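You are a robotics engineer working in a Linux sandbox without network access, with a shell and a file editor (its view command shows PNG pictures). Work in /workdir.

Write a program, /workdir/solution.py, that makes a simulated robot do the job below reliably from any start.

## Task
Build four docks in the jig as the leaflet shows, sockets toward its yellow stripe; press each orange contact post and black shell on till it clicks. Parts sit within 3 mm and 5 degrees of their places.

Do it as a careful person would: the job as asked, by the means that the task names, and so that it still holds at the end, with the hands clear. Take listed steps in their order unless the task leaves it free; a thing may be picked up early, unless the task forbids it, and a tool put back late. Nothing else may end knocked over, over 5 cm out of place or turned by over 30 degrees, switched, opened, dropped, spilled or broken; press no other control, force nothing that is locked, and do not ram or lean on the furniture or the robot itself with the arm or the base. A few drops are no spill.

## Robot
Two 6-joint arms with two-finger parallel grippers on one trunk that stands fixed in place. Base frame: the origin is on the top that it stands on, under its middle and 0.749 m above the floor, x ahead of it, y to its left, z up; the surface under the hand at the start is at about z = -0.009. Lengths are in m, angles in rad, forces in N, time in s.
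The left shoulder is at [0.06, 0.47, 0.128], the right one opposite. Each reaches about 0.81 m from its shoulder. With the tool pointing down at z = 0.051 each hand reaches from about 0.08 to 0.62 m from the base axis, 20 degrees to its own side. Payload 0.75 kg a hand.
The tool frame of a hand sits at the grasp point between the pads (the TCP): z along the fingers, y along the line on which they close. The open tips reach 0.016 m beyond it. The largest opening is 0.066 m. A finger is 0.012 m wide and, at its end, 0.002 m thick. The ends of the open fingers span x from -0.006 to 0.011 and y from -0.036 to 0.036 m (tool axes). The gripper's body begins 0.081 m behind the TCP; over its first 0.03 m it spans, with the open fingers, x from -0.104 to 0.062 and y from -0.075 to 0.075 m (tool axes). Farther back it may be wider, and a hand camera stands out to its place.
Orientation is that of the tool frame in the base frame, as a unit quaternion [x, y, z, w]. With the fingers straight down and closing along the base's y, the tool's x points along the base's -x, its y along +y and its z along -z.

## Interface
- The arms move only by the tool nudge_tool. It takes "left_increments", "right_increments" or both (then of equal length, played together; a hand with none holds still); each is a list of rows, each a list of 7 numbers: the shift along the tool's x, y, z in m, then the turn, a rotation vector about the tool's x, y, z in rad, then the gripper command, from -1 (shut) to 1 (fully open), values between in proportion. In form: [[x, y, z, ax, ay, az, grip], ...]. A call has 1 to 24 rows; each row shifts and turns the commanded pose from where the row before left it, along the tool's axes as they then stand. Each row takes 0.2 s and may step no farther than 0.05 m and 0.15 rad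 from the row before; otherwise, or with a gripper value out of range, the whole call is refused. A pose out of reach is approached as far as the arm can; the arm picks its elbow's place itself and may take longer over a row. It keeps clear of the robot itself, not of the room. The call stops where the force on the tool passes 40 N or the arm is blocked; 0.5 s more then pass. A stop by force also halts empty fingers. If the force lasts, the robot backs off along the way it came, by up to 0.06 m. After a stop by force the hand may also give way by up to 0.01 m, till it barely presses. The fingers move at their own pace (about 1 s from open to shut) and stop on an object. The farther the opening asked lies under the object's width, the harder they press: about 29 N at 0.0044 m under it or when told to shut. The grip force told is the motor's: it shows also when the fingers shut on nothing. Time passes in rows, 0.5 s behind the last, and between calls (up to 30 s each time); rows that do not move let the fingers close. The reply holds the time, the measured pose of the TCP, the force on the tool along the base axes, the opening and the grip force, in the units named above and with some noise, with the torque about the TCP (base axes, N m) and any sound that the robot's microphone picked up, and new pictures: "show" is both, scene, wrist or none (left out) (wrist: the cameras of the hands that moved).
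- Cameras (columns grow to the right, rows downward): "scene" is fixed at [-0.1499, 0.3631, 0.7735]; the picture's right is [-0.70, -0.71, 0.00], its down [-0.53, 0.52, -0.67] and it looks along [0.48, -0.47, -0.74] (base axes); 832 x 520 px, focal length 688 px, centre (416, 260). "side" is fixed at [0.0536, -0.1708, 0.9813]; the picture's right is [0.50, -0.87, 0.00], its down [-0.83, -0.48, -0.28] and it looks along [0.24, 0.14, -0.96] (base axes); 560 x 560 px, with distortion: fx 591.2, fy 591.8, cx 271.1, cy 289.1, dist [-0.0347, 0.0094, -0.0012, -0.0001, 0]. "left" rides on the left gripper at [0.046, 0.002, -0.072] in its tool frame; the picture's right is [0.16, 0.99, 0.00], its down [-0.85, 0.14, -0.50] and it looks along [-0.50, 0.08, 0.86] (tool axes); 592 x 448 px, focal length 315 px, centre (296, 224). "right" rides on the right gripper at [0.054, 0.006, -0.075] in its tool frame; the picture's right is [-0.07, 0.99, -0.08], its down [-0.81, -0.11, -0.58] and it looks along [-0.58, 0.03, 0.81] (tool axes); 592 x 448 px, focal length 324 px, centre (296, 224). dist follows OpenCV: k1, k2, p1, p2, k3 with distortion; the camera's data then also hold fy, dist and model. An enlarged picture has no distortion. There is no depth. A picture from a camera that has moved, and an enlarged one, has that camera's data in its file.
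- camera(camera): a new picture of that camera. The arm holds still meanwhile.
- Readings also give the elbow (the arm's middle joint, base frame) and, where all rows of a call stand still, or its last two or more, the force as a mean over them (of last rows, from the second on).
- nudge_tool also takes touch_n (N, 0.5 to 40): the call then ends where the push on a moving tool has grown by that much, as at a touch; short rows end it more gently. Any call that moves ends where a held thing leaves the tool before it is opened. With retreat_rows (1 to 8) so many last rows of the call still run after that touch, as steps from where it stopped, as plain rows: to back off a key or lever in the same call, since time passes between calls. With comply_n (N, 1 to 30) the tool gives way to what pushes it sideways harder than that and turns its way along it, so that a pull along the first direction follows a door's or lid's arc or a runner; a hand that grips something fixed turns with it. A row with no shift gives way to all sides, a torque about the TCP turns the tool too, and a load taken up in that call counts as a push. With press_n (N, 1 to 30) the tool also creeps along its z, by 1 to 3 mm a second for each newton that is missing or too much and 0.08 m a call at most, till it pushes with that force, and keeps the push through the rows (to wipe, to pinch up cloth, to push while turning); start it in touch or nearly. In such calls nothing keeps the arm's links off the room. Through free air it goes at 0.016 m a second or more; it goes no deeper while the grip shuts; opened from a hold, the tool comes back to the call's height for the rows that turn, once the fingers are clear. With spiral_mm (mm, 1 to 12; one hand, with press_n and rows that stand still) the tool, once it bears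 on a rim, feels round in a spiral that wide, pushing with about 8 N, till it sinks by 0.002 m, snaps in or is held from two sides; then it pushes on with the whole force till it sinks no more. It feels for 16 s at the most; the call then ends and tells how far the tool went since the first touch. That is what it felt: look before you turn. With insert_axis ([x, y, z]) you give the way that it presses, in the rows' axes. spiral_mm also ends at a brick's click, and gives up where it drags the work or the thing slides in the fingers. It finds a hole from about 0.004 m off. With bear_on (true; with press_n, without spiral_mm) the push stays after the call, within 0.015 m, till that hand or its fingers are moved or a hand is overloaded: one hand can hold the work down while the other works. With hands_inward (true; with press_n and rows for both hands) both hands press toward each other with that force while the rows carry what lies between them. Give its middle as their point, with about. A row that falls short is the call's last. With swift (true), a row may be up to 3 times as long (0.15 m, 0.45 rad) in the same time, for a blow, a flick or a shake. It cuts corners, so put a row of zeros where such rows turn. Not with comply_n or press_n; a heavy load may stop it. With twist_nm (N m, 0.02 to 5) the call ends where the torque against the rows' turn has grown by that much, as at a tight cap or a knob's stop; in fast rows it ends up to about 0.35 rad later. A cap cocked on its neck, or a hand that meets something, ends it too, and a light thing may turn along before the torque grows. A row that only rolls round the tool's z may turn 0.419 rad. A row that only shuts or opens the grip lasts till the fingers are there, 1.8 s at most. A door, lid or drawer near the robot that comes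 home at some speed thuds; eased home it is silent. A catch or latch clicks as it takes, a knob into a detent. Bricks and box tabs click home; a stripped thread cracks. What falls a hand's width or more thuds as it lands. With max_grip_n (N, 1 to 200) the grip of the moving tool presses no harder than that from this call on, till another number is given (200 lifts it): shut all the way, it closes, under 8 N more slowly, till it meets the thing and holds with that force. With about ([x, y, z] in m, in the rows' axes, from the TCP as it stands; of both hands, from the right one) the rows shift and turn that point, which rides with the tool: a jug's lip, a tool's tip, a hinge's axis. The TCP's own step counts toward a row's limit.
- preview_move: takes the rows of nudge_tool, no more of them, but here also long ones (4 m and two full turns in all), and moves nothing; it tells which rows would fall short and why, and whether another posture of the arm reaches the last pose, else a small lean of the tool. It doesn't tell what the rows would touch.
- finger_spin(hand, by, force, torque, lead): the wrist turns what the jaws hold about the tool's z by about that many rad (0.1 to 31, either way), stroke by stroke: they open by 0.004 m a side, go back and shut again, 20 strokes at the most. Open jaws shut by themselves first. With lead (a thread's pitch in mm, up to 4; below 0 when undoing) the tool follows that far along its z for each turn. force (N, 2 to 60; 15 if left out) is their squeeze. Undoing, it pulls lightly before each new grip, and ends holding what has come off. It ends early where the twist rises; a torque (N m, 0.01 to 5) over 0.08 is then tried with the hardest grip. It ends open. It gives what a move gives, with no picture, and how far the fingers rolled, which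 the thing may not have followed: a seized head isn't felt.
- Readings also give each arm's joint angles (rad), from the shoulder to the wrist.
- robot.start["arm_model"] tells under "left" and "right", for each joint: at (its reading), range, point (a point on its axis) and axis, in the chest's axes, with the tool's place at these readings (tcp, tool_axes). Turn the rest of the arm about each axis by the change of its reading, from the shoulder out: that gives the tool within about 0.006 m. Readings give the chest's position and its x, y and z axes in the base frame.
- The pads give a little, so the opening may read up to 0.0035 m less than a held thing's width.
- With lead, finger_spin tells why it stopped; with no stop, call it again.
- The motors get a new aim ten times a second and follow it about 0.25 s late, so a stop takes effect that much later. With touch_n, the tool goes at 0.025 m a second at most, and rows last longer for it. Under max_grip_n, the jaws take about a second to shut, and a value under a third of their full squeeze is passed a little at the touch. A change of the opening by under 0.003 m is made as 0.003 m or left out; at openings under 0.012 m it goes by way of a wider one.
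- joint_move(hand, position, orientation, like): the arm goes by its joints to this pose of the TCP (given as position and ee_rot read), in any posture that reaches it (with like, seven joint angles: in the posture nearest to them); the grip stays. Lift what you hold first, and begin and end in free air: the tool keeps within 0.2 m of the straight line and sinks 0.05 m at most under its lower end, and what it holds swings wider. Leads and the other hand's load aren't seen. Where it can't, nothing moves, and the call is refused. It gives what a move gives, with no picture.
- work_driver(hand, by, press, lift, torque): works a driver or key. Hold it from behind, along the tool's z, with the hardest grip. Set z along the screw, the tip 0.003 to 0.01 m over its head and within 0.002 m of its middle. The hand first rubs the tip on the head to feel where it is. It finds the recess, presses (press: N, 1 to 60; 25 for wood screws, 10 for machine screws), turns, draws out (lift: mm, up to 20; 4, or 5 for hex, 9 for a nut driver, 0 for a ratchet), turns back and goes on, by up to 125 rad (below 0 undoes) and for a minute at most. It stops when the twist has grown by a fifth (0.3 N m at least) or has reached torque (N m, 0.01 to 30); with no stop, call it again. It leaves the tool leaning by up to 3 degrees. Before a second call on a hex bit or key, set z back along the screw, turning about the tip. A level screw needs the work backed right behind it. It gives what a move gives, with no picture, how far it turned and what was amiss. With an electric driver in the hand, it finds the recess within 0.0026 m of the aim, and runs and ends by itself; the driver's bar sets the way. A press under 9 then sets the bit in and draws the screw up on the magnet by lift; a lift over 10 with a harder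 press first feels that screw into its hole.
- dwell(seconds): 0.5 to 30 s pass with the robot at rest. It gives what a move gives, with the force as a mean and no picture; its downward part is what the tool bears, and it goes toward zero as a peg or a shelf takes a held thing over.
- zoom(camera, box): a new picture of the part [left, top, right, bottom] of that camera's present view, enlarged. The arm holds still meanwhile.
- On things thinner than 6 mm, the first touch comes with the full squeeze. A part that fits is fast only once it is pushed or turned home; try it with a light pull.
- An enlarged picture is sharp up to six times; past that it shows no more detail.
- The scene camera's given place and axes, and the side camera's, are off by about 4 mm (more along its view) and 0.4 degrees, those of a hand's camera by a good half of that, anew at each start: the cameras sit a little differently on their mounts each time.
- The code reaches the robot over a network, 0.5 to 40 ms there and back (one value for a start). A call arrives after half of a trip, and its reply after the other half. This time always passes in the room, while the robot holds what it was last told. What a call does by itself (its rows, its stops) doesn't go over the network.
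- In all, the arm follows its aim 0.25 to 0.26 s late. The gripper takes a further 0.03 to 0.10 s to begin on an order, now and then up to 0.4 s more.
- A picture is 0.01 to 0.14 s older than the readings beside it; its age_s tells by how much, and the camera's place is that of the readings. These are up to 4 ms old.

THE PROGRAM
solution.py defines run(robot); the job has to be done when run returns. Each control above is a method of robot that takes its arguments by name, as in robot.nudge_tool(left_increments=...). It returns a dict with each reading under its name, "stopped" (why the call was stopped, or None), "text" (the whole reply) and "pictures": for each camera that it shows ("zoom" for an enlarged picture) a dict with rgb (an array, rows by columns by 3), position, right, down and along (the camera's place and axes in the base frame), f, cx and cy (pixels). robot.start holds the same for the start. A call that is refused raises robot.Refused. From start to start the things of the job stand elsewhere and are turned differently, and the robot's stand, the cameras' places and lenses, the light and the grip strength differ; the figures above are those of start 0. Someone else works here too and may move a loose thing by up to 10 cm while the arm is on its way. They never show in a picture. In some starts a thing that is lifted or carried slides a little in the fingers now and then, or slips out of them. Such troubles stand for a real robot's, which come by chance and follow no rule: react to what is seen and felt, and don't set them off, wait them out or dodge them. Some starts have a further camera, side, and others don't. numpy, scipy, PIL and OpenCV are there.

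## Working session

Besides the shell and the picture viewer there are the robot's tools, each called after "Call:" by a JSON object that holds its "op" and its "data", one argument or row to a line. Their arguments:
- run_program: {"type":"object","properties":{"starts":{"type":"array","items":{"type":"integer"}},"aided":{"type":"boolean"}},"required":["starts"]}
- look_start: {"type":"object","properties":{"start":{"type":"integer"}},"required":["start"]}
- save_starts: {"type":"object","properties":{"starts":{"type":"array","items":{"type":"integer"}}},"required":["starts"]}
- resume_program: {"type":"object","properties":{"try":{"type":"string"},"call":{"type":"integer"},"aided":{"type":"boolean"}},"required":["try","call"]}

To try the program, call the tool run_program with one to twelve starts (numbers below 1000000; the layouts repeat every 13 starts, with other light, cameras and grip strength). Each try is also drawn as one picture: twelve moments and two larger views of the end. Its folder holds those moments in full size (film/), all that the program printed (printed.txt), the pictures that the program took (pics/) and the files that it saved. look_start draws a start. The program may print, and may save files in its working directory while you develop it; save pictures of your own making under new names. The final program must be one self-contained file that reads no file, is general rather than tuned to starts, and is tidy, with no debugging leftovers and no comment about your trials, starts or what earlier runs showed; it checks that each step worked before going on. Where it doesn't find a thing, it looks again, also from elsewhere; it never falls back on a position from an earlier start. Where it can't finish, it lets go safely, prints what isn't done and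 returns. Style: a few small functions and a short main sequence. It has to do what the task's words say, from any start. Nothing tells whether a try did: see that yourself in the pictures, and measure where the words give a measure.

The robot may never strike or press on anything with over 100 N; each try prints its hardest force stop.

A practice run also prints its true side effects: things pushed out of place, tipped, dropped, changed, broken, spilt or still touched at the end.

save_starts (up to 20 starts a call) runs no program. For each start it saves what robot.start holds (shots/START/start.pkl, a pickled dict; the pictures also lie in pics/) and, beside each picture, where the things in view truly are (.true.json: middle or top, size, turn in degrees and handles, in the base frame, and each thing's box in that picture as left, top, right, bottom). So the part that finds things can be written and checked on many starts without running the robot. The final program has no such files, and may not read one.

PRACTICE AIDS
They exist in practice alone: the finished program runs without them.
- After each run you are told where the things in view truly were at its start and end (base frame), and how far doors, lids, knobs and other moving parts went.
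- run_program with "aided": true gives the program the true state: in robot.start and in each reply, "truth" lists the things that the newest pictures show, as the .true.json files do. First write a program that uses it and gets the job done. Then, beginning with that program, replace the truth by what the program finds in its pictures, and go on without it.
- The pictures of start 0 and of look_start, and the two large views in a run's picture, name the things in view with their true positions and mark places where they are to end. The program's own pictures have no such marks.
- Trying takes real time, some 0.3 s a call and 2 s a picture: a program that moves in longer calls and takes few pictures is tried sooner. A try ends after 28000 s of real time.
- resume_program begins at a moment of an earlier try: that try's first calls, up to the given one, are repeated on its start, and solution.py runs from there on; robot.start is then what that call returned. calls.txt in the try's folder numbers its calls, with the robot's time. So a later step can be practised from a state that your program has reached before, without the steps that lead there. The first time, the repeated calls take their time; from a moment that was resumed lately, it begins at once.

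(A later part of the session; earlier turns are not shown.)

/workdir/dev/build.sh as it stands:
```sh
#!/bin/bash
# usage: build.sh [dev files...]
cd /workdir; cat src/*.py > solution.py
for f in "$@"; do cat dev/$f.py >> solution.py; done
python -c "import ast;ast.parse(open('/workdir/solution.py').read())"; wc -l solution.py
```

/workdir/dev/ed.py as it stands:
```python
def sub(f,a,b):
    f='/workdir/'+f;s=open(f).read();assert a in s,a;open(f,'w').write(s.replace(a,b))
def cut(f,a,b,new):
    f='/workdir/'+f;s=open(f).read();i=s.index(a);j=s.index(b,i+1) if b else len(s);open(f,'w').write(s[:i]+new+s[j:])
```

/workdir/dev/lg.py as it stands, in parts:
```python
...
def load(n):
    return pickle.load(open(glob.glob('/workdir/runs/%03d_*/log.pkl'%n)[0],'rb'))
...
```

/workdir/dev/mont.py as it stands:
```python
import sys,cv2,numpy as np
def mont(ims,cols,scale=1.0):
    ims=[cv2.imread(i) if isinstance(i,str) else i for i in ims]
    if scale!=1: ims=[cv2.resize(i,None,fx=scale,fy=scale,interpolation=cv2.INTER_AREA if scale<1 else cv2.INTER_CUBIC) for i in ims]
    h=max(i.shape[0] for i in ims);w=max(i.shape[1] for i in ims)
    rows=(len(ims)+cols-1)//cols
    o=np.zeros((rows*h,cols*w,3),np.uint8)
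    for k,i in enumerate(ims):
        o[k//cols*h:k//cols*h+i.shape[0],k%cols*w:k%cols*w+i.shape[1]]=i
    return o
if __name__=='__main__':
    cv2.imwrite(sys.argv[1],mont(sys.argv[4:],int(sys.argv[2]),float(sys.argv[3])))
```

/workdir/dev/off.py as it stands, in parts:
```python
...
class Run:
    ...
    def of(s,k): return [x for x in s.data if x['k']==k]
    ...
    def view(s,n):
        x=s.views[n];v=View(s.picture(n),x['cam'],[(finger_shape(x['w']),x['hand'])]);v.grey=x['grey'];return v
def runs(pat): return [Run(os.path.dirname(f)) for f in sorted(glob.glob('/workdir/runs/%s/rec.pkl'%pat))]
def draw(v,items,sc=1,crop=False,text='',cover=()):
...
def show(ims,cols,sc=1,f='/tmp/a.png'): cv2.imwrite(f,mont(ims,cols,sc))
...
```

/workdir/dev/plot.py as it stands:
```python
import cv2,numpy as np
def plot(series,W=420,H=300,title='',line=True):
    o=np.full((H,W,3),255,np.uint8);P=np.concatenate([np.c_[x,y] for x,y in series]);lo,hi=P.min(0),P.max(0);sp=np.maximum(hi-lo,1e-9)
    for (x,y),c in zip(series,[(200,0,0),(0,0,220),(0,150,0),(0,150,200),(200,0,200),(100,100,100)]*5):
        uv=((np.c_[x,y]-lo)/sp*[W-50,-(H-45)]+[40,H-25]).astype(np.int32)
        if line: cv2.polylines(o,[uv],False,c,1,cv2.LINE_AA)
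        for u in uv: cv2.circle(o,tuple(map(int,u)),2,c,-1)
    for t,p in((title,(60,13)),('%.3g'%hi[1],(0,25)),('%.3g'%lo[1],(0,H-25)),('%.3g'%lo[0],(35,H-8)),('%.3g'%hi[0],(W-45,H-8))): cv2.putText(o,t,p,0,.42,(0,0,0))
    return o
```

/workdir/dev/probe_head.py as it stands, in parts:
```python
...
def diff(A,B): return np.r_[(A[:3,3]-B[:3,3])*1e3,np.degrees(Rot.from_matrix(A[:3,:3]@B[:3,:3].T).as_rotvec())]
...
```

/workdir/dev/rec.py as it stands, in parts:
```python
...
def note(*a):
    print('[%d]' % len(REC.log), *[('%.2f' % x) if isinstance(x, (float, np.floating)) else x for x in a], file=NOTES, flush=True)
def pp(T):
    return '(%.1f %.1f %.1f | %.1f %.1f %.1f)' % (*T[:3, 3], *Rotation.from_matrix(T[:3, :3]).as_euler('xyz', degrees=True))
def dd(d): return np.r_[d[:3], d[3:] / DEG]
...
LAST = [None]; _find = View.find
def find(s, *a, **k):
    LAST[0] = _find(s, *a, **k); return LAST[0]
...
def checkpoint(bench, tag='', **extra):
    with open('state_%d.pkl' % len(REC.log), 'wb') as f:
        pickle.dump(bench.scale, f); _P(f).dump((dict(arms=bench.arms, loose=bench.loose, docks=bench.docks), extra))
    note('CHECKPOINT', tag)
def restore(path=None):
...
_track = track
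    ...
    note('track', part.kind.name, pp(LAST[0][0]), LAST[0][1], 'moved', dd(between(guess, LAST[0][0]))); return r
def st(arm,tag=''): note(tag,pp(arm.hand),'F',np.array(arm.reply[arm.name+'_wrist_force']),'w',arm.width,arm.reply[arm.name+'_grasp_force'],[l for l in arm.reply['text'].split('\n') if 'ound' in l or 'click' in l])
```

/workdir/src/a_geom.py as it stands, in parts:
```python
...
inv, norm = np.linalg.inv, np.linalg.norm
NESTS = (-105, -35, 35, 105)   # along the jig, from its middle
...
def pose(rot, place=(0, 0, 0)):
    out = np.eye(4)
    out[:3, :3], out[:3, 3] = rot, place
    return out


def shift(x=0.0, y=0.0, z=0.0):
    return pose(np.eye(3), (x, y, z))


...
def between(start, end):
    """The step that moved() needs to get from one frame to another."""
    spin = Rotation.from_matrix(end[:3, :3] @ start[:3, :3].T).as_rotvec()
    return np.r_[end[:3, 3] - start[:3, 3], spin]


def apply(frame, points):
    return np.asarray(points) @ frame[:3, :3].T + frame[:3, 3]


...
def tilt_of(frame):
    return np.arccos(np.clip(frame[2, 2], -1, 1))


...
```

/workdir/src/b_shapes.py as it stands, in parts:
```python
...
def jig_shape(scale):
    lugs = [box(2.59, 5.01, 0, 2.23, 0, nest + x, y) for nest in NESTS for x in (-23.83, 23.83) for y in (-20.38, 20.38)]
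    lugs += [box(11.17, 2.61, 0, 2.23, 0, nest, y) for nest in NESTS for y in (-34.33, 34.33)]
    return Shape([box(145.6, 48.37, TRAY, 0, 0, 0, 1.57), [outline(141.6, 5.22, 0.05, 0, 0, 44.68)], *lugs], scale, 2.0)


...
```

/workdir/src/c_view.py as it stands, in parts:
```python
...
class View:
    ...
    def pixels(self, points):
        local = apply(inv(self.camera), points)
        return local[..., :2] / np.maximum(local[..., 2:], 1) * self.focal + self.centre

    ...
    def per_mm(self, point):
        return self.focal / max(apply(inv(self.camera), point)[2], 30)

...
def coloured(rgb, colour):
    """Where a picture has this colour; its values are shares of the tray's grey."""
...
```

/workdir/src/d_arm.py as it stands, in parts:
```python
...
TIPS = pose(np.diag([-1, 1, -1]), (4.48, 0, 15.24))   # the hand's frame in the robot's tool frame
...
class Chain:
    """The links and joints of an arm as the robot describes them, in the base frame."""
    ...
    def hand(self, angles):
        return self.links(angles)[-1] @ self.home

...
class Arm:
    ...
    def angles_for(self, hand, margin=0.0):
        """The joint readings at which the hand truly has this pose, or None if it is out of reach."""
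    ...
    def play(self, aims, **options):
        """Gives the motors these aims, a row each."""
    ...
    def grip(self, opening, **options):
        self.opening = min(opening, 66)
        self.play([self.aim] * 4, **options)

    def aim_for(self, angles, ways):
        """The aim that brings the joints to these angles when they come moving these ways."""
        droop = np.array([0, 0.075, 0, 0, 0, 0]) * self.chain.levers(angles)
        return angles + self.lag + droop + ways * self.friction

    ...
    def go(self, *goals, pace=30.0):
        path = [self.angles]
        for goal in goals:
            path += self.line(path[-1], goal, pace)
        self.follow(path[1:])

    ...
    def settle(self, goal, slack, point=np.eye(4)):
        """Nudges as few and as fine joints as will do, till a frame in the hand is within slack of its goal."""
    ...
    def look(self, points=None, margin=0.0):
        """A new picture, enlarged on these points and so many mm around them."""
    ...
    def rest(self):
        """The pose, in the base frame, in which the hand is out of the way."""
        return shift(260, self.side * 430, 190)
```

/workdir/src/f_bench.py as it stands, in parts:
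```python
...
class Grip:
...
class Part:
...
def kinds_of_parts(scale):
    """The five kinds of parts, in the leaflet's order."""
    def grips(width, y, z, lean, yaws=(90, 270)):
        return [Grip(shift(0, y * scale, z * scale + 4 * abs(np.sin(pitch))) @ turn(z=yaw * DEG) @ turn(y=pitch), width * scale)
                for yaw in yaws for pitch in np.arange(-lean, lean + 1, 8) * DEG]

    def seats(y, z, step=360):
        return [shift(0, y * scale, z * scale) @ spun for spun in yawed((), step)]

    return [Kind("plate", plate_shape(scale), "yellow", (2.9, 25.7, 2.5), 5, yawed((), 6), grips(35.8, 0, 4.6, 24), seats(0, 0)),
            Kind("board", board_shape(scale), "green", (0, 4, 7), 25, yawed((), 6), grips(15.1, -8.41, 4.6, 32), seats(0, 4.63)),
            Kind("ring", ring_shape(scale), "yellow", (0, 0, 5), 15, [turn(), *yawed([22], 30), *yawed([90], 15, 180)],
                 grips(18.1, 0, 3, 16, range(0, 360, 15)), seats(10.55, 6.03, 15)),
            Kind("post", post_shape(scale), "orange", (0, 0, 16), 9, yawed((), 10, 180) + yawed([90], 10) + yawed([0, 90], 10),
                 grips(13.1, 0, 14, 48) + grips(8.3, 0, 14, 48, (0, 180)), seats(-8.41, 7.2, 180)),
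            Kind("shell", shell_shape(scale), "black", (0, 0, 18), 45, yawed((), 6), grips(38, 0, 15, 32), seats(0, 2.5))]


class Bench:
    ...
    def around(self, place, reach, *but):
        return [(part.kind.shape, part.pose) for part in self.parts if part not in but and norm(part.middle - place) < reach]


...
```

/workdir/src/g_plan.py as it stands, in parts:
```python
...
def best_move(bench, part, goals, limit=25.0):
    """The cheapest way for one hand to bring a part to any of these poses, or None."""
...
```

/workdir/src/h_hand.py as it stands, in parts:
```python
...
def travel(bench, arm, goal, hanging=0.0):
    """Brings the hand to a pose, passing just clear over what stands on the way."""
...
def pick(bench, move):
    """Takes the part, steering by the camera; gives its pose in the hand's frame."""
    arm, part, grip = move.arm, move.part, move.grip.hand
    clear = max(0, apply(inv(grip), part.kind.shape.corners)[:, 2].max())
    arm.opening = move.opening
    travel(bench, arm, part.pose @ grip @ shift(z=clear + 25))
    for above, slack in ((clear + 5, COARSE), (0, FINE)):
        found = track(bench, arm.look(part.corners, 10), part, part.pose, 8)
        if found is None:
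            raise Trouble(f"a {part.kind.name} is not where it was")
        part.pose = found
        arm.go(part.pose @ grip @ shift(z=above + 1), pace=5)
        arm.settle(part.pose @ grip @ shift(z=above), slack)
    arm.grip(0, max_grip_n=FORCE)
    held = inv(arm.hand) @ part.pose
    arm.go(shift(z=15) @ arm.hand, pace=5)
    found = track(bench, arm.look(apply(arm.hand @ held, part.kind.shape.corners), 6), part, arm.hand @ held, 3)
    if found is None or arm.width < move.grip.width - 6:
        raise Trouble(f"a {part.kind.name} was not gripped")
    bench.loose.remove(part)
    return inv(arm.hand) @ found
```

```bash
cd /workdir && d=$(ls -d runs/* | tail -1); echo $d; cat $d/notes.txt
```

```text
runs/014_start0
[0] restored left [ 0.07 -0.09 -0.   -0.01 -0.01 -0.01]
[0] restored right [ 0.08  0.01  0.17  0.03 -0.01 -0.01]
[0] ===== 200 4.60
[4] track plate (-281.3 134.9 -14.6 | -0.1 0.1 16.8) 0.98 moved [ 1.8  -0.06  3.15 -0.35 -0.88  0.13]
[6] track plate (-281.3 134.7 -14.3 | -0.1 0.0 16.8) 0.98 moved [-0.04 -0.16  0.23 -0.01 -0.04 -0.03]
[10] track plate (-280.5 134.0 2.9 | -0.1 -0.5 16.7) 0.98 moved [-0.17 -0.22  0.15  0.1  -0.07 -0.09]
[10] picked (-280.9 135.2 6.8 | -0.2 -8.0 106.8) F [-1.2 -0.9 -3.3] w 35.00 28.90 []
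[12] held [ 0.06  1.21  3.91  6.5  -6.11 89.85] 35.00 300.70
[14] held [ 0.05  1.2   3.9   6.5  -6.12 89.88] 35.00 302.70
[16] held [ 0.04  1.22  3.87  6.55 -6.12 89.88] 35.00 304.80
[18] held [ 0.05  1.2   3.93  6.51 -6.07 89.88] 35.00 306.80
[20] held [ 0.05  1.2   3.9   6.53 -6.08 89.89] 35.00 308.70
[22] held [ 0.04  1.21  3.88  6.53 -6.14 89.87] 35.00 310.70
[24] held [ 0.06  1.2   3.91  6.49 -6.13 89.85] 35.00 312.80
[26] held [ 0.05  1.2   3.91  6.53 -6.06 89.88] 35.00 314.80
[28] held [ 0.04  1.21  3.88  6.55 -6.11 89.87] 35.00 316.90
[30] held [ 0.06  1.19  3.91  6.51 -6.11 89.84] 35.00 318.90
[33] ===== 10 4.60
[36] track plate (-212.9 111.7 -14.1 | -0.2 0.0 -25.9) 0.97 moved [ 0.09  0.42  2.21 -0.1   0.28  0.04]
[40] track plate (-212.9 111.6 -14.3 | -0.2 0.1 -25.9) 0.97 moved [-0.02 -0.12 -0.2   0.01  0.05  0.01]
[47] track plate (-213.3 111.7 -0.3 | -0.1 0.1 -25.8) 0.98 moved [-0.19  0.3   0.16  0.1  -0.04  0.22]
[47] picked (-213.5 111.0 4.0 | 0.2 0.6 64.1) F [-0.7  0.2 -3.6] w 35.50 8.20 []
[49] held [ 0.04 -0.68  4.39 -0.34  0.52 89.85] 35.50 348.40
[51] held [ 0.04 -0.67  4.39 -0.34  0.51 89.85] 35.50 350.50
[53] held [ 0.05 -0.67  4.38 -0.35  0.51 89.85] 35.50 352.50
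[55] held [ 0.04 -0.67  4.38 -0.35  0.49 89.85] 35.50 354.40
[57] held [ 0.05 -0.67  4.39 -0.35  0.52 89.85] 35.50 356.40
[59] held [ 0.04 -0.67  4.38 -0.35  0.49 89.85] 35.50 358.40
[61] held [ 0.05 -0.67  4.38 -0.36  0.5  89.85] 35.50 360.50
[63] held [ 0.05 -0.67  4.38 -0.35  0.51 89.85] 35.50 362.40
[65] held [ 0.05 -0.67  4.38 -0.35  0.52 89.85] 35.50 364.40
[67] held [ 0.04 -0.67  4.38 -0.34  0.49 89.85] 35.50 366.50
[70] ===== 200 3.40
[73] track plate (-296.9 43.2 -14.4 | -0.2 0.1 54.6) 0.96 moved [ 1.48  1.12  1.35 -0.07 -0.24  0.06]
[76] track plate (-297.1 43.1 -14.5 | -0.2 -0.0 54.5) 0.97 moved [-0.12 -0.1  -0.08  0.13 -0.02 -0.01]
[88] track plate (-298.1 42.1 0.3 | 0.0 0.2 54.5) 0.97 moved [ 0.1  -0.35  0.25  0.16  0.01 -0.03]
[88] picked (-298.6 42.5 3.9 | 0.8 0.0 144.5) F [ 0.   0.4 -4.2] w 35.00 29.20 []
[90] held [ 0.06  0.59  3.67  0.54  0.57 90.03] 35.00 401.70
[92] held [ 0.07  0.6   3.66  0.54  0.58 90.03] 35.00 403.80
[94] held [ 0.06  0.6   3.67  0.54  0.56 90.03] 35.00 405.60
[96] held [ 0.07  0.6   3.66  0.55  0.59 90.03] 35.00 407.50
[98] held [ 0.06  0.59  3.67  0.53  0.55 90.02] 35.00 409.30
[100] held [ 0.07  0.59  3.67  0.54  0.58 90.02] 35.00 411.20
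[102] held [ 0.06  0.6   3.66  0.52  0.55 90.02] 35.00 413.20
[104] held [ 0.07  0.6   3.66  0.55  0.6  90.02] 35.00 415.20
[106] held [ 0.06  0.59  3.67  0.53  0.55 90.01] 35.00 417.30
[108] held [ 0.07  0.6   3.67  0.54  0.59 90.02] 35.00 419.10
[111] ===== 200 0.50
[114] track plate (-223.7 7.9 -14.3 | -0.2 0.1 -25.1) 0.98 moved [-0.08  0.9   2.1  -0.09  0.23  0.02]
[116] track plate (-223.5 7.9 -14.4 | -0.2 0.1 -25.0) 0.96 moved [ 0.17  0.03 -0.1   0.06  0.01  0.06]
[122] track plate (-225.0 8.0 -1.3 | -0.5 0.5 -25.0) 0.97 moved [-0.58  0.33  0.32  0.09 -0.03 -0.  ]
[122] picked (-224.7 8.5 -0.5 | 0.5 0.3 65.2) F [-0.8  0.2 -3. ] w 39.80 28.90 []
[124] held [ 0.05  0.5   0.84  0.21 -0.09 90.12] 39.80 445.20
[126] held [ 0.03  0.5   0.84  0.24 -0.07 90.14] 39.80 447.20
[128] held [ 0.04  0.5   0.84  0.23 -0.06 90.13] 39.80 449.00
[130] held [ 0.03  0.51  0.84  0.25 -0.05 90.14] 39.80 451.10
[132] held [ 0.04  0.51  0.84  0.22 -0.07 90.13] 39.80 452.90
[134] held [ 0.04  0.5   0.85  0.24 -0.05 90.14] 39.80 454.70
[136] held [ 0.05  0.5   0.84  0.22 -0.08 90.12] 39.80 456.50
[138] held [ 0.03  0.51  0.84  0.25 -0.07 90.13] 39.80 458.60
[140] held [ 0.04  0.5   0.84  0.22 -0.1  90.11] 39.80 460.40
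[142] held [ 0.03  0.51  0.84  0.26 -0.06 90.13] 39.80 462.20
```

```bash
cd /workdir/dev && python - <<'E'
from ed import *
sub('src/h_hand.py','arm.grip(0, max_grip_n=FORCE)','arm.grip(0)')
sub('src/f_bench.py','grips(35.8, 0, 4.6, 24)','grips(35.8, 0, 3.8, 24)')
sub('src/f_bench.py','grips(15.1, -8.41, 4.6, 32)','grips(15.1, -8.41, 3.8, 32)')
E
cd ..; cat > dev/m6.py <<'E'
class Job:
    def __init__(j,b,m,held,n): j.b,j.m,j.held,j.n,j.arm,j.kind=b,m,held,n,m.arm,m.part.kind;j.k=b.kinds.index(j.kind);j.base={0:None,1:0,2:0,3:1,4:None}[j.k];j.ref=np.eye(4) if j.base is None else b.docks[n][j.base].pose
    def see(j,tag=''):
        b,arm,kind=j.b,j.arm,j.kind;nest=shift(NESTS[j.n]*b.scale)
        v=arm.look(np.r_[apply(arm.hand@j.held,kind.shape.corners),apply(j.m.goal,kind.shape.corners)],25 if j.k in(0,2,4) else 10)
        P=_track(b,v,j.m.part,arm.hand@j.held,2);s1=LAST[0][1];P=LAST[0][0];j.held=inv(arm.hand)@P
        if j.base is None:
            j.ref,sc=v.find(b.jig,[j.ref],4,(5,5,5,.01,.01,.02),[(kind.shape,P)]+b.around(P[:3,3],120));j.goal=j.ref@j.m.goal;nm='jig'
        else:
            q=b.docks[j.n][j.base];_track(b,v,q,j.ref,3,(3,3,3,.02,.02,.02),[(kind.shape,P)]);j.ref,sc=LAST[0];j.goal=j.ref@inv(nest@q.kind.seats[0])@j.m.goal;nm=q.kind.name
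        j.miss=between(j.goal,P);note(tag,kind.name,'MISS',dd(j.miss),s1,sc,'ref',pp(j.ref),'held',pp(inv(j.held)),'F',np.array(arm.reply[arm.name+'_wrist_force']),[l for l in arm.reply['text'].split('\n') if 'ound' in l or 'click' in l] or '')
        DATA.append(dict(k='see',n=v.n,scale=b.scale,items=[(nm,j.ref),(kind.name,P)]))
    def at(j,z): return shift(z=z)@j.goal@inv(j.held)
def main(robot):
    b,_=restore();s=b.scale;nest=shift(NESTS[0]*s)
    p=[p for p in b.loose if p.kind is b.kinds[0]][0]
    for z in(5.2,6,6.8,7.6):
        m=best_move(b,p,[p.pose]);arm=m.arm;m.grip=Grip(m.grip.hand.copy(),m.grip.width);m.grip.hand[2,3]=z;note('=====',z)
        try:
            held=pick(b,m);b.loose.append(p);H=arm.hand
            for i in range(3):
                arm.go(shift(z=-5*(i%2),x=8*(i%2))@H,pace=15);robot.dwell(seconds=3)
                v=arm.look(apply(arm.hand@held,p.kind.shape.corners),5);P=_track(b,v,m.part,arm.hand@held,2);held=inv(arm.hand)@P;note('held',pp(inv(held)),arm.width)
            arm.go(p.pose@inv(held),pace=4)
        except Trouble as e: note(e)
        arm.grip(50);arm.go(shift(z=30)@arm.hand)
    for kind,rim in zip(b.kinds,(2.3,14.2,12.8,7.2,6)):
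        m=min(filter(None,(best_move(b,p,[nest@x for x in kind.seats]) for p in b.loose if p.kind is kind and tilt_of(p.pose)<.6)),key=lambda m:m.cost)
        if m.arm is not arm: travel(b,arm,arm.base@arm.rest())
        arm=m.arm;note('=====',kind.name,m.cost,arm.name,pp(m.part.pose),pp(m.grip.hand),m.opening)
        j=Job(b,m,pick(b,m),0);j.goal=m.goal
        travel(b,arm,j.at(rim+(30 if j.k==4 else 8)),m.grip.hand[2,3]);j.see('hover')
        for attempt in range(6):
            arm.go(j.at(rim+2),pace=4);j.see('near')
            for i in range(4):
                if abs(j.miss[:2]).max()<.4: break
                arm.settle(j.at(rim+1.5),(.4,.4,1,.015,.015,.012),j.held);j.see('settled')
            if attempt==0: checkpoint(b,kind.name,held=j.held,part=m.part,ref=j.ref,goal=m.goal,grip=m.grip.hand,arm=arm)
            arm.go(j.at(-3),pace=2);j.see('down')
            if j.miss[2]<min(rim-1.3,4 if j.k>2 else 1): break
        if j.k>2:
            for d in range(10,80,10):
                arm.play([arm.aim_for(arm.angles_for(j.at(-z)),np.zeros(6)) for z in np.linspace(d-8,d,5)]);j.see('push %d'%d)
                if 'click' in arm.reply['text']: break
            arm.play([arm.aim_for(arm.angles_for(j.at(-z)),np.zeros(6)) for z in np.linspace(d,0,8)]);j.see('relax')
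        arm.grip(m.grip.width+6);j.see('open');P=arm.hand@j.held
        arm.go(shift(z=35)@arm.hand,pace=4);j.held=inv(arm.hand)@P;j.see('left');m.part.pose=arm.hand@j.held;b.docks[0].append(m.part)
E
dev/build.sh rec m6
```

```text
1016 solution.py
```

Call:
{"op": "resume_program", "data": {
  "try": "012_start0",
  "call": 134
}}

```text
start 0: the program ran to its end; ended at 678 s after 200 calls; force stops 1, the hardest at 51 N; side effects: new post is still touched; new board is still touched; picture: runs/015_start0/film.png
truly, at the start (base frame, m): base plate middle [0.25, 0.165, 0.006], turned -108.0 degrees; circuit board middle [0.41, 0.063, 0.008], turned -83.0 degrees; ring weight middle [0.33, 0.122, 0.0], turned -154.0 degrees; base plate middle [0.276, 0.243, 0.006], turned -29.0 degrees; circuit board middle [0.418, -0.005, 0.008], turned -83.0 degrees; ring weight middle [0.342, 0.061, 0.004], turned -83.0 degrees; base plate middle [0.354, 0.167, 0.006], turned -109.0 degrees; circuit board middle [0.426, -0.073, 0.008], turned -83.0 degrees; ring weight middle [0.333, 0.029, 0.0], turned -47.0 degrees; base plate middle [0.369, 0.239, 0.006], turned -66.0 degrees; circuit board middle [0.435, -0.141, 0.008], turned -83.0 degrees; ring weight middle [0.355, -0.009, 0.0], turned -35.0 degrees; contact post middle [0.354, -0.09, 0.013], turned 96.0 degrees; dock shell middle [0.315, -0.267, 0.017], turned -49.0 degrees; contact post middle [0.38, -0.126, 0.001], turned 176.0 degrees; dock shell middle [0.302, -0.343, 0.017], turned 90.0 degrees
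truly, at the end (base frame, m): base plate middle [0.258, 0.048, 0.019], turned -83.0 degrees; circuit board middle [0.41, 0.063, 0.008], turned -83.0 degrees; ring weight middle [0.268, 0.05, 0.02], turned -104.0 degrees; base plate middle [0.276, 0.243, 0.006], turned -29.0 degrees; circuit board middle [0.418, -0.005, 0.008], turned -83.0 degrees; ring weight middle [0.343, 0.061, 0.004], turned -83.0 degrees; base plate middle [0.355, 0.167, 0.006], turned -109.0 degrees; circuit board middle [0.427, -0.073, 0.008], turned -83.0 degrees; ring weight middle [0.333, 0.029, 0.0], turned -47.0 degrees; base plate middle [0.369, 0.238, 0.006], turned -66.0 degrees; circuit board middle [0.259, 0.049, 0.02], turned -83.0 degrees; ring weight middle [0.355, -0.009, 0.0], turned -35.0 degrees; contact post middle [0.25, 0.048, 0.035], turned 97.0 degrees; dock shell middle [0.315, -0.267, 0.017], turned -49.0 degrees; contact post middle [0.38, -0.125, 0.001], turned 176.0 degrees; dock shell middle [0.302, -0.342, 0.017], turned 90.0 degrees
Traceback (most recent call last):
  File "solution.py", line 921, in run
    try: (globals().get('main') or _main)(REC)
         ~~~~~~~~~~~~~~~~~~~~~~~~~~~~~~~~^^^^^
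  File "solution.py", line 1012, in main
    arm.play([arm.aim_for(arm.angles_for(j.at(-z)),np.zeros(6)) for z in np.linspace(d-8,d,5)]);j.see('push %d'%d)
    ~~~~~~~~^^^^^^^^^^^^^^^^^^^^^^^^^^^^^^^^^^^^^^^^^^^^^^^^^^^^^^^^^^^^^^^^^^^^^^^^^^^^^^^^^^^
  File "solution.py", line 464, in play
    raise Trouble(f"the {self.name} arm stopped: {self.reply['stopped'] or 'out of reach'}")
<run_path>.Trouble: the right arm stopped: stopped in row 5 (right hand): the force on the tool passed its limit at 51 N (the readings are from after the stop); the commanded pose is now the measured one

calls 200 real 493 in robot 448 cpu 46 MB [138, 127]
```

```bash
cd /workdir && d=$(ls -d runs/* | tail -1); echo $d; grep -v 'track plate' $d/notes.txt | sed 's/  */ /g'
```

```text
runs/015_start0
[0] restored left [ 0.07 -0.09 -0. -0.01 -0.01 -0.01]
[0] restored right [ 0.08 0.01 0.17 0.03 -0.01 -0.01]
[0] ===== 5.20
[14] held (0.1 -0.3 5.5 | 0.1 -7.8 90.1) 35.00
[17] held (0.1 -0.3 5.5 | 0.1 -7.8 90.1) 35.00
[20] held (0.1 -0.3 5.5 | 0.1 -7.9 90.1) 35.00
[23] ===== 6
[35] held (0.1 -1.0 6.1 | -0.3 -7.9 89.9) 34.80
[38] held (0.1 -1.0 6.1 | -0.3 -7.9 89.9) 34.80
[41] held (0.1 -1.0 6.1 | -0.3 -7.9 89.9) 34.80
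[44] ===== 6.80
[55] held (0.1 0.4 6.2 | 0.2 -8.2 90.0) 34.80
[58] held (0.1 0.4 6.2 | 0.2 -8.2 90.0) 34.80
[61] held (0.1 0.4 6.2 | 0.2 -8.2 90.0) 34.80
[64] ===== 7.60
[76] a plate was not gripped
[78] ===== plate 0.71 left (-223.6 7.0 -16.4 | -0.0 -0.1 -25.1) (0.0 0.0 3.8 | 0.0 0.0 90.0) 49.94
[89] hover plate MISS [-0.65 0.57 13.01 0.06 0.07 -0.08] 0.96 0.95 ref (0.2 0.5 -0.3 | 0.1 0.0 0.1) held (0.1 -0.1 3.1 | -0.2 0.1 89.9) F [-0.4 -0.8 2.1] 
[91] near plate MISS [ 0.75 -0.23 6.1 0.08 -0.42 0.1 ] 0.95 0.94 ref (0.2 0.1 -0.5 | 0.1 -0.0 0.0) held (0.1 -0.1 3.1 | -0.1 0.1 89.9) F [ 1. -1.1 2.4] 
[95] settled plate MISS [-0.26 -0.08 3.8 0.03 0.08 0.01] 0.95 0.94 ref (0.4 -0.1 -0.2 | 0.1 -0.1 -0.0) held (0.1 -0.1 3.0 | -0.2 0.1 89.9) F [-0.9 0.7 -0.3] 
[95] CHECKPOINT plate
[97] down plate MISS [ 0.37 0.53 -0.17 -0.03 -0.04 -0. ] 0.95 0.94 ref (0.1 -0.2 -0.3 | 0.1 -0.2 -0.1) held (0.1 -0.1 3.1 | -0.1 -0.2 89.9) F [-0.7 1.1 9.1] 
[99] open plate MISS [ 0.34 0.62 0.13 -0.17 -1.1 0.05] 0.95 0.98 ref (0.1 -0.1 -0.0 | 0.1 -0.2 -0.1) held (1.4 -0.1 2.6 | 0.7 -0.4 89.9) F [-0.1 0.9 5.9] 
[101] left plate MISS [ 0.43 0.7 -0.31 -0.35 0.12 -0. ] 0.93 0.98 ref (0.2 0.3 -0.3 | 0.2 -0.1 0.1) held (0.8 -0.1 35.3 | -0.3 -0.2 89.8) F [ 0. -0.1 -3.5] 
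[104] ===== board 3.08 right (102.2 153.6 -6.9 | 0.7 -0.1 -0.0) (0.0 -8.4 3.8 | 0.0 0.0 -90.0) 29.16
[109] track board (102.5 154.8 -6.5 | 0.8 -0.4 0.0) 0.96 moved [ 0.3 1.12 0.41 0.09 -0.36 0.06]
[111] track board (102.3 155.2 -5.6 | 1.1 0.2 -0.1) 0.95 moved [-0.19 0.41 0.89 0.29 0.64 -0.08]
[116] track board (101.8 154.2 5.5 | 0.8 -0.1 -0.1) 0.90 moved [-0.16 -0.06 -0.09 -0.14 -0.32 -0. ]
[119] hover board MISS [-0.58 -2.64 22.9 1.19 -0.62 0.21] 0.93 0.93 ref (-104.7 1.6 -0.2 | -0.8 1.1 -0.1) held (0.1 -8.1 4.1 | 0.1 0.1 -89.8) F [0.3 2.6 2.1] 
[121] near board MISS [ 0.87 -0.59 17.53 -0.12 0.42 -0.25] 0.92 0.94 ref (-104.6 1.6 -0.6 | -0.6 0.2 0.1) held (0.1 -8.1 4.1 | -0.3 0.0 -89.9) F [0.3 2.8 1. ] 
[123] settled board MISS [-0.31 0.03 16.76 -0.2 0.6 -0.45] 0.94 0.94 ref (-104.6 1.6 -0.8 | -0.4 0.6 0.1) held (0.1 -8.1 4.1 | 0.1 -0.0 -89.8) F [0.7 0.1 1.1] 
[123] CHECKPOINT board
[125] down board MISS [-0.54 -0.22 0.79 0.11 0.35 0.01] 0.94 0.94 ref (-105.4 1.1 -0.9 | 0.7 0.3 0.2) held (0.0 -8.2 4.1 | -0.4 -1.1 -89.8) F [0.2 0.4 9.6] 
[127] open board MISS [-0.55 -0.21 0.79 0.13 0.37 -0.12] 0.92 0.94 ref (-105.6 1.0 -0.9 | 0.8 0.2 0.2) held (0.2 -7.9 4.0 | -0.4 -1.1 -89.6) F [1.2 1.5 0.2] 
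[129] left board MISS [-0.46 -0.19 0.82 -0.12 -0.59 -0.01] 0.95 0.95 ref (-105.4 1.0 -1.2 | 1.0 0.0 0.2) held (0.9 -8.1 35.5 | -1.2 -1.2 -89.7) F [-0.8 -1.2 -2. ] 
[134] ===== ring 2.91 left (-171.2 81.3 -13.4 | -0.1 0.2 -0.3) (0.0 0.0 3.0 | 0.0 0.0 45.0) 32.17
[137] track ring (-171.3 81.7 -13.9 | 0.1 -0.1 -1.2) 1.00 moved [-0.18 0.41 -0.5 0.17 -0.34 -0.89]
[139] track ring (-171.7 81.8 -14.0 | -0.0 -0.0 -1.4) 1.00 moved [-0.31 0.09 -0.03 -0.06 0.07 -0.22]
[145] track ring (-171.4 82.1 0.2 | 0.2 -0.0 -1.9) 1.00 moved [ 0.15 0.08 0.08 0.17 0.09 -0.46]
[148] hover ring MISS [ 0.34 -1.37 22.27 -0.35 -0.39 -0.44] 1.00 0.98 ref (-105.7 0.2 -1.0 | 0.0 0.2 0.1) held (-0.0 -0.1 2.6 | -0.1 -0.3 45.1) F [-0.2 -0.9 2.2] 
[150] near ring MISS [-0.25 -0.12 16. 0.23 -0.42 -0.11] 1.00 0.98 ref (-105.4 0.2 -1.0 | 0.1 0.2 0.1) held (-0.0 -0.1 2.7 | 0.1 -0.3 45.3) F [ 0.3 -1.6 1.8] 
[150] CHECKPOINT ring
[152] down ring MISS [ 0.55 0.03 0.89 -0.28 -0.21 -0.06] 1.00 0.98 ref (-105.4 0.4 -1.0 | -0.2 0.2 -0.4) held (0.0 -0.0 1.8 | 0.1 -1.1 45.9) F [ 1.5 -2.1 11.4] 
[154] open ring MISS [ 0.65 -0.03 0.66 0.36 -0.09 -0.21] 0.96 0.97 ref (-105.4 0.5 -0.9 | -0.1 0.2 -0.4) held (-0.7 0.2 0.1 | 0.1 -0.2 46.0) F [-0.2 -1.3 4.3] 
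[156] left ring MISS [ 0.64 -0.18 0.69 1.02 -0.33 1.07] 0.97 0.98 ref (-105.7 0.3 -1.1 | -0.1 0.3 -0.4) held (-0.8 0.5 33.4 | 0.7 0.6 44.7) F [-1. 0. -3.5] 
[159] ===== post 0.47 right (42.9 79.1 -14.4 | -0.3 1.4 -179.5) (0.0 0.0 14.1 | 0.0 0.0 -90.0) 27.15
[163] track post (41.9 80.5 -14.4 | -0.8 -0.8 178.9) 0.90 moved [-1.06 1.4 0.01 0.55 2.22 -1.54]
[167] track post (41.7 80.4 -14.5 | -0.6 -0.9 179.9) 0.90 moved [-0.16 -0.08 -0.06 -0.16 0.11 0.93]
[178] track post (42.2 79.5 -0.8 | -0.5 -1.2 -179.8) 0.91 moved [-0.44 0.62 -0.03 0.26 0.59 0.3 ]
[181] hover post MISS [ 0.27 0.17 14.71 -0.73 0.06 0.49] 0.92 0.95 ref (-105.0 -0.6 4.6 | 0.5 0.1 -0.7) held (0.3 -0.3 13.9 | -0.5 -0.1 -90.2) F [-0.8 -4.6 0.6] 
[183] near post MISS [ 0.29 -0.67 9.85 -0.35 -0.23 0.15] 0.92 0.93 ref (-105.0 -0.8 4.6 | 0.2 0.3 -0.7) held (0.3 -0.3 14.1 | -0.4 -0.3 -90.4) F [ 4.3 10.3 -0.5] 
[187] settled post MISS [-0.42 -0.48 9.06 -0.02 0.07 0.43] 0.91 0.92 ref (-105.0 -0.7 4.6 | 0.2 0.3 -0.8) held (0.2 -0.4 14.0 | -0.6 -0.3 -90.7) F [2. 6.9 0.5] 
[191] settled post MISS [ 0.18 0.33 8.71 0.18 -0.26 0.37] 0.91 0.94 ref (-104.9 -1.0 4.5 | 0.2 0.3 -0.7) held (0.3 -0.2 14.3 | -0.5 -0.4 -90.6) F [-1.5 -2.4 -1.5] 
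[191] CHECKPOINT post
[193] down post MISS [-0.29 0.77 0.53 0.51 0.59 -0.61] 0.93 0.93 ref (-104.2 -1.4 4.5 | 0.2 0.2 -0.0) held (0.2 -0.4 13.8 | -0.9 0.1 -90.6) F [ 2.8 4.4 14.1] 
[195] push 10 post MISS [-0.18 0.65 0.63 0.44 0.47 -0.58] 0.93 0.92 ref (-104.2 -1.6 4.6 | 0.1 0.2 -0.0) held (0.2 -0.3 13.9 | -0.8 0.1 -90.4) F [-2.5 -7.4 3.2] 
[197] push 20 post MISS [-0.3 0.47 1.48 0.82 0.48 0.19] 0.90 0.97 ref (-106.1 -0.8 4.6 | 0.5 -0.2 -0.8) held (0.1 -0.8 13.1 | 0.1 0.6 -90.0) F [-1.5 -5.4 11.8] 
[199] push 30 post MISS [-0.3 0.09 -0.3 -1.41 1.22 0.71] 0.95 0.90 ref (-106.9 1.2 3.8 | 0.3 -1.0 -0.4) held (0.3 -0.8 13.5 | 0.8 -2.0 -90.9) F [-1.6 -7.7 24.3] 
```

```bash
cd /workdir && python - <<'E'
import pickle
L=pickle.load(open('runs/015_start0/rec.pkl','rb'))['log']
import re
for i,l in enumerate(L):
    t=[x for x in l[2]['text'].split('\n') if not re.match('(left|right)[_ ]|time|chest',x)]
    if t and l[0]!='zoom': print(i+1,t)
print(L[-1][2]['text']);print(set(k for l in L for k in l[2]))
E
cat > dev/see.py <<'E'
from off import *
r=runs(sys.argv[1])[0];K={k.name:k.shape for k in kinds_of_parts(r.scale)};K['jig']=jig_shape(r.scale);ims=[]
sc=float(os.environ.get('SC',.7))
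for n in map(int,sys.argv[2:]):
    it=[(K[a],T) for d in r.of('see') if d['n']==abs(n) for a,T in d['items']]+[(K[d['kind']],d['res'][0]) for d in r.of('track')+r.of('identify') if d['n']==abs(n)]
    ims.append(draw(r.view(abs(n)),it if n>0 else [],sc,text=str(n)))
show(ims,min(len(ims),int(2.9/sc)))
E
cd dev; python see.py '015*' 97 123 125 150 191 -193 -197 -199
```

```text
198 ['heard: snap']
200 ['stops so far: 1, the hardest at 51 N', 'stopped in row 5 (right hand): the force on the tool passed its limit at 51 N (the readings are from after the stop); the commanded pose is now the measured one']
time: 678.0
left_position: [0.266, 0.4355, 0.2049]
left_ee_rot: [0.025, 1.0, 0.015, 0.001]
left_wrist_force: [0.6, 1.0, -1.0]
left_moment: [-0.05, 0.0, -0.01]
left_width: 0.024
left_grasp_force: 0.0
left_joint angles: [0.194, -0.496, 0.0, 2.119, -0.028, 1.522, 0.143]
left_elbow: [-0.029, 0.4872, 0.42]
right_position: [0.2603, 0.0463, 0.038]
right_ee_rot: [-0.058, 0.998, -0.007, 0.033]
right_wrist_force: [-1.3, -3.4, 5.7]
right_moment: [0.08, 0.02, 0.03]
right_width: 0.0122
right_grasp_force: 28.9
right_joint angles: [1.223, 0.798, 0.0, 0.967, -0.066, 1.365, 1.121]
right_elbow: [0.1469, -0.229, 0.2949]
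right joints allow a turn about the tool's z of: [1.92, -4.189]
chest position: [-0.0, -0.0001, 0.128]
chest axes: [[1.0, 0.0, 0.0001], [0.0, 1.0, 0.0], [-0.0001, 0.0, 1.0]]
stops so far: 1, the hardest at 51 N
stopped in row 5 (right hand): the force on the tool passed its limit at 51 N (the readings are from after the stop); the commanded pose is now the measured one
{'1.84 times; it has an f, cx and cy of its own', 'text', '4.89 times; it has an f, cx and cy of its own', '1.86 times; it has an f, cx and cy of its own', '1.85 times; it has an f, cx and cy of its own', 'left_ee_rot', 'left_mean force', 'right_wrist_force', '1.93 times; it has an f, cx and cy of its own', '1.47 times; it has an f, cx and cy of its own', 'left_position', 'stopped in row 5 (right hand)', '3.58 times; it has an f, cx and cy of its own', '2.30 times; it has an f, cx and cy of its own', '2.17 times; it has an f, cx and cy of its own', '1.87 times; it has an f, cx and cy of its own', '1.90 times; it has an f, cx and cy of its own', '1.20 times; it has an f, cx and cy of its own', 'left_elbow', 'stopped', 'right_mean force', '1.92 times; it has an f, cx and cy of its own', '2.14 times; it has an f, cx and cy of its own', '4.14 times; it has an f, cx and cy of its own', 'stops so far', 'right_position', '1.19 times; it has an f, cx and cy of its own', 'left_moment', '3.27 times; it has an f, cx and cy of its own', '1.21 times; it has an f, cx and cy of its own', 'left_grasp_force', '1.89 times; it has an f, cx and cy of its own', '3.34 times; it has an f, cx and cy of its own', 'chest position', '4.23 times; it has an f, cx and cy of its own', 'right_width', 'left_width', '2.40 times; it has an f, cx and cy of its own', 'right_joint angles', '2.07 times; it has an f, cx and cy of its own', 'chest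 axes', 'heard', 'right_grasp_force', '3.11 times; it has an f, cx and cy of its own', '1.82 times; it has an f, cx and cy of its own', '2.13 times; it has an f, cx and cy of its own', '1.76 times; it has an f, cx and cy of its own', '3.33 times; it has an f, cx and cy of its own', '3.36 times; it has an f, cx and cy of its own', '3.25 times; it has an f, cx and cy of its own', '3.22 times; it has an f, cx and cy of its own', 'right_elbow', '2.32 times; it has an f, cx and cy of its own', 'right_moment', 'pictures', "right joints allow a turn about the tool's z of", '1.91 times; it has an f, cx and cy of its own', '4.17 times; it has an f, cx and cy of its own', 'right_ee_rot', 'time', '2.09 times; it has an f, cx and cy of its own', "left joints allow a turn about the tool's z of", 'left_joint angles', '1.88 times; it has an f, cx and cy of its own', 'left_wrist_force', '2.11 times; it has an f, cx and cy of its own'}
```

View /tmp/a.png

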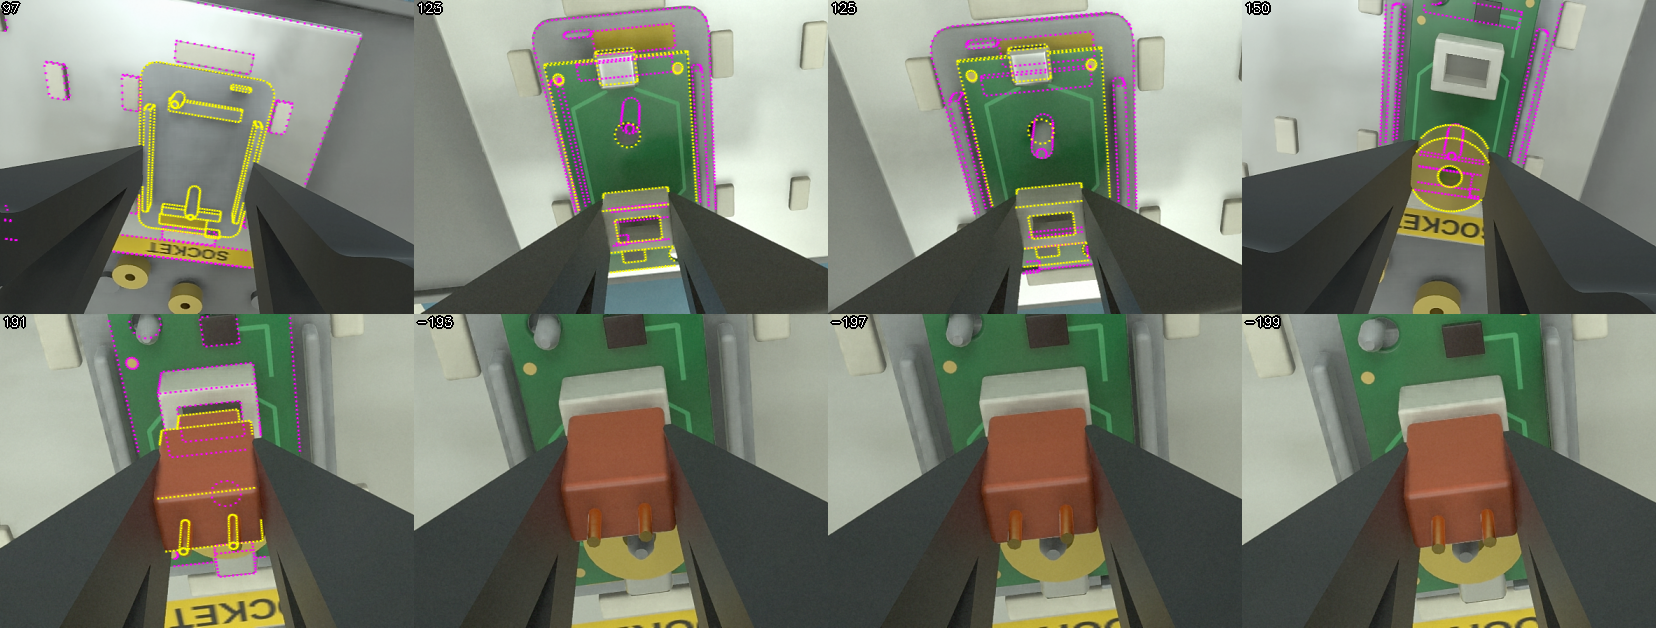

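```bash
cd /workdir/dev && cat > s1.py <<'E'
from off import *
for r in runs('015*')+runs('014*')+runs('012*')+runs('011_start2[04]'):
  for h in('left','right'):
    st=r.start if 'arm_model' in r.start else runs('012_start0')[0].start
    ch=Chain(st['arm_model'][h],(0,0,st['chest position'][2]));X=[];Y=[];L=[]
    for d in r.of('follow'):
        if d['h']!=h: continue
        rp=r.log[d['n']-1][2];q=d['q'];T=lambda q:ch.hand(q)@inv(TIPS);J=np.array([between(T(q),T(q+e*1e-4))*1e4 for e in np.eye(6)]);J[:,:3]/=1e3
        Y.append(-J@np.r_[rp[h+'_wrist_force'],rp[h+'_moment']]);X.append(d['aim']-q);L.append(d['lev'])
    if len(X)<15: continue
    X,Y,L=map(np.array,(X,Y,L));o=[]
    for j in range(6):
        A=np.c_[np.diff(X[:,j]),np.diff(L[:,j])];y=np.diff(Y[:,j]);c=np.linalg.lstsq(A,y)[0];o.append('%.0f(%.2f/%.2f)'%(c[0],(y-A@c).std(),y.std()))
    print(r.name,h,len(X),*o)
E
python s1.py; python - <<'E'
from off import *
r=runs('015*')[0]
for d in r.of('follow'):
    if 178<d['n']: print(d['n'],'aim-q',(d['aim']-d['q'])*1e3,'goal-q',(d['goal']-d['q'])*1e3,'fr',d['fr']*1e3,r.log[d['n']-1][2]['right_wrist_force'])
E
```

```text
015/0 left 61 27(0.32/0.33) 60(1.29/1.91) 181(0.93/1.74) 4(0.13/0.13) 65(0.78/0.85) 2(0.04/0.04)
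015/0 right 33 91(0.40/0.44) 47(1.94/2.24) 159(1.52/2.00) -1(0.15/0.15) -43(1.10/1.15) 0(0.02/0.02)
014/0 left 80 55(0.28/0.39) 9(0.97/0.99) 220(1.03/2.53) 3(0.13/0.14) 157(1.21/1.53) 1(0.03/0.03)
012/0 left 30 -57(0.66/0.69) -18(0.69/0.86) 162(1.50/2.56) 5(0.16/0.26) -134(1.69/2.01) 1(0.03/0.04)
012/0 right 25 -22(0.50/0.51) 7(0.63/0.68) 197(0.99/2.19) 10(0.13/0.26) -62(1.29/1.34) 1(0.02/0.03)
012/5 left 30 27(0.64/0.66) -6(0.48/0.63) 194(1.01/2.49) -0(0.14/0.26) -151(1.26/1.73) -1(0.04/0.04)
012/5 right 30 -15(0.54/0.55) 1(0.57/0.58) 165(1.02/2.21) 4(0.18/0.27) -114(1.14/1.53) -0(0.03/0.04)
180 aim-q [  2.64  -5.17 -11.22   1.02   5.59   1.6 ] goal-q [  1.43   5.48 -12.19  -3.95   8.39   0.86] fr [ 2.15 19.14  8.19  2.24  5.    2.54] [-0.8, -4.6, 0.6]
182 aim-q [  5.03 -45.62  -2.78  -3.44  -2.15   4.39] goal-q [ 1.32  0.99  1.05 -6.16 -4.15  1.25] fr [ 2.14 19.69  7.39  2.24  4.2   2.54] [4.3, 10.3, -0.5]
184 aim-q [  1.32  -4.42 -13.46  -1.64   3.17  -0.77] goal-q [-0.9   2.41 -2.76 -0.67  3.66 -2.  ] fr [ 2.28 19.59  7.5   2.86  4.62  2.67] [-1.6, -5.1, 1.2]
185 aim-q [  1.81 -24.83 -10.84  -2.37  11.7    1.23] goal-q [-0.41 -0.12 -0.14 -1.    1.49  0.  ] fr [ 2.28 19.93  7.5   2.93  4.25  2.67] [1.4, 3.9, 0.3]
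186 aim-q [  2.33 -24.87 -11.07  -3.91   6.92   1.23] goal-q [ 0.11 -0.16 -0.37 -1.94 -0.29 -0.  ] fr [ 2.28 19.93  7.5   3.03  4.5   2.67] [2.0, 6.9, 0.5]
188 aim-q [  2.22 -24.71 -10.7   -6.43   7.2    1.23] goal-q [ 0.    0.    0.   -2.69  0.    0.  ] fr [ 2.28 19.93  7.5   3.32  4.5   2.67] [2.2, 5.6, 1.2]
189 aim-q [  1.87 -24.9  -10.66   0.23   0.35   1.23] goal-q [-0.36 -0.2   0.04  6.18 -6.85  0.  ] fr [ 2.28 19.93  7.5   3.69  4.5   2.67] [-0.8, -3.3, -1.0]
190 aim-q [  0.83 -24.6  -11.11   7.44   2.01  -0.77] goal-q [-1.39  0.1  -0.4   3.54 -0.69 -2.  ] fr [ 2.28 19.93  7.5   3.07  4.5   2.67] [-1.5, -2.4, -1.5]
192 aim-q [ 3.07  3.27 -7.52  5.37  2.4   5.93] goal-q [ 1.47  7.98 -4.31 -0.59  0.11  2.04] fr [ 2.28 19.93  7.5   3.42  4.57  2.67] [2.8, 4.4, 14.1]
```

```bash
cd /workdir/dev && cat > s2.py <<'E'
from off import *
ims=[]
for r in runs('011*')+runs('012_start5'):
    K={k.name:k for k in kinds_of_parts(r.scale)};I=r.of('identify')
    for name,k in K.items():
        ok=[d for d in I if d['kind']==name and d['ok']]
        def col(d):
            v=r.view(d['n']);T=d['res'][0];u=v.pixels(apply(T,k.patch));h=int(v.per_mm(T[:3,3])*k.breadth*.35);c=v.rgb[max(0,int(u[1])-h):int(u[1])+h+1,max(0,int(u[0])-h):int(u[0])+h+1];return coloured(c/v.grey,k.colour).mean() if c.size else 0
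        if len(ok)!=4:
            print(r.name,name,*['%d:(%.0f %.0f %.0f) %.2f c%.1f;'%(d['n'],*d['res'][0][:3,3],d['res'][1],col(d)) for d in ok])
            if len(ok)>4: sel=sorted(ok,key=lambda d:d['res'][1])[:len(ok)-4]
            else: sel=[d for d in I if d['kind']==name and not d['ok'] and abs(d['place'][0])<350][:3]
            ims+=[draw(r.view(d['n']),[(k.shape,d['res'][0])],.5,text='%s %s %.2f'%(r.name,name,d['res'][1])) for d in sel]
show(ims,6)
E
python s2.py
```

```text
011/15 shell 104:(-472 -95 -17) 0.69 c1.0; 111:(289 154 -16) 0.83 c1.0; 112:(197 124 -15) 0.77 c0.8; 126:(285 -14 -19) 0.87 c0.9; 127:(215 29 -18) 0.87 c0.8; 135:(363 -177 -15) 0.69 c0.8;
011/16 ring 68:(-65 87 -11) 0.96 c0.8; 69:(-37 99 -15) 0.97 c0.9; 70:(-105 88 -18) 0.97 c0.8; 71:(-143 74 -16) 1.00 c0.8; 112:(-112 88 -12) 0.98 c0.9;
011/16 shell 88:(281 96 -20) 0.77 c0.6; 89:(203 127 -15) 0.74 c0.7;
011/19 ring 67:(-136 100 -19) 1.00 c0.8; 68:(-83 75 -13) 0.95 c0.8; 69:(-30 73 -13) 0.98 c1.0;
011/19 post 65:(38 99 -15) 0.97 c1.0; 66:(100 69 -17) 0.94 c1.0; 81:(181 53 -16) 0.93 c1.0; 104:(93 68 -11) 0.95 c1.0; 105:(173 50 -14) 0.95 c1.0; 132:(203 -83 -20) 0.97 c1.0;
011/19 shell 99:(302 154 -15) 0.69 c0.9; 100:(297 56 -20) 0.67 c0.9; 131:(-52 -149 -20) 0.55 c0.6;
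011/21 ring 73:(-156 87 -12) 0.94 c0.8; 74:(-21 87 -11) 0.98 c0.8; 75:(-80 76 -15) 0.98 c0.8; 76:(-94 99 -25) 0.96 c0.8; 107:(473 184 -5) 0.67 c0.7; 120:(-101 102 -16) 0.98 c0.9;
011/21 post 72:(30 113 -15) 0.95 c1.0; 86:(80 78 -18) 0.91 c1.0; 100:(170 62 -12) 0.85 c1.0; 101:(134 90 -15) 0.87 c0.9; 102:(24 116 -13) 0.90 c1.0;
011/21 shell 91:(-411 -172 -15) 0.63 c0.8; 98:(295 106 -20) 0.92 c0.9; 99:(195 133 -19) 0.83 c0.8; 114:(311 3 -22) 0.82 c0.9; 115:(217 14 -18) 0.75 c0.7;
011/22 plate 74:(-299 122 -17) 0.92 c1.0; 75:(-194 114 -17) 0.95 c1.0; 78:(-202 23 -18) 0.99 c1.0; 79:(-292 23 -19) 0.93 c1.0; 111:(480 219 -17) 0.56 c1.0;
011/22 board 72:(-37 147 -8) 0.88 c0.9; 73:(36 137 -9) 0.60 c0.6; 109:(107 167 -10) 0.88 c0.8;
011/22 shell 96:(287 153 -19) 0.88 c1.0; 97:(224 108 -20) 0.88 c0.9; 114:(291 19 -21) 0.94 c1.0; 115:(213 19 -18) 0.78 c1.0; 116:(413 -45 -16) 0.55 c1.0;
011/23 shell 102:(295 113 -18) 0.85 c1.0; 103:(201 132 -20) 0.88 c1.0; 125:(289 -1 -19) 0.86 c0.9; 126:(196 -2 -16) 0.84 c0.9; 130:(393 -177 -19) 0.61 c0.9;
012/5 plate 90:(-313 103 -18) 0.95 c0.8; 91:(-209 139 -17) 0.99 c0.9; 95:(-300 22 -16) 0.94 c1.0; 96:(-218 28 -17) 0.96 c0.9; 128:(476 165 -16) 0.56 c1.0; 129:(487 201 -20) 0.60 c0.0;
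012/5 ring 83:(-149 107 -15) 1.00 c0.8; 84:(-68 91 -9) 0.95 c0.8; 85:(-131 81 -16) 1.00 c0.8; 86:(-22 91 -10) 0.92 c0.8; 122:(475 195 -16) 0.57 c1.0;
```

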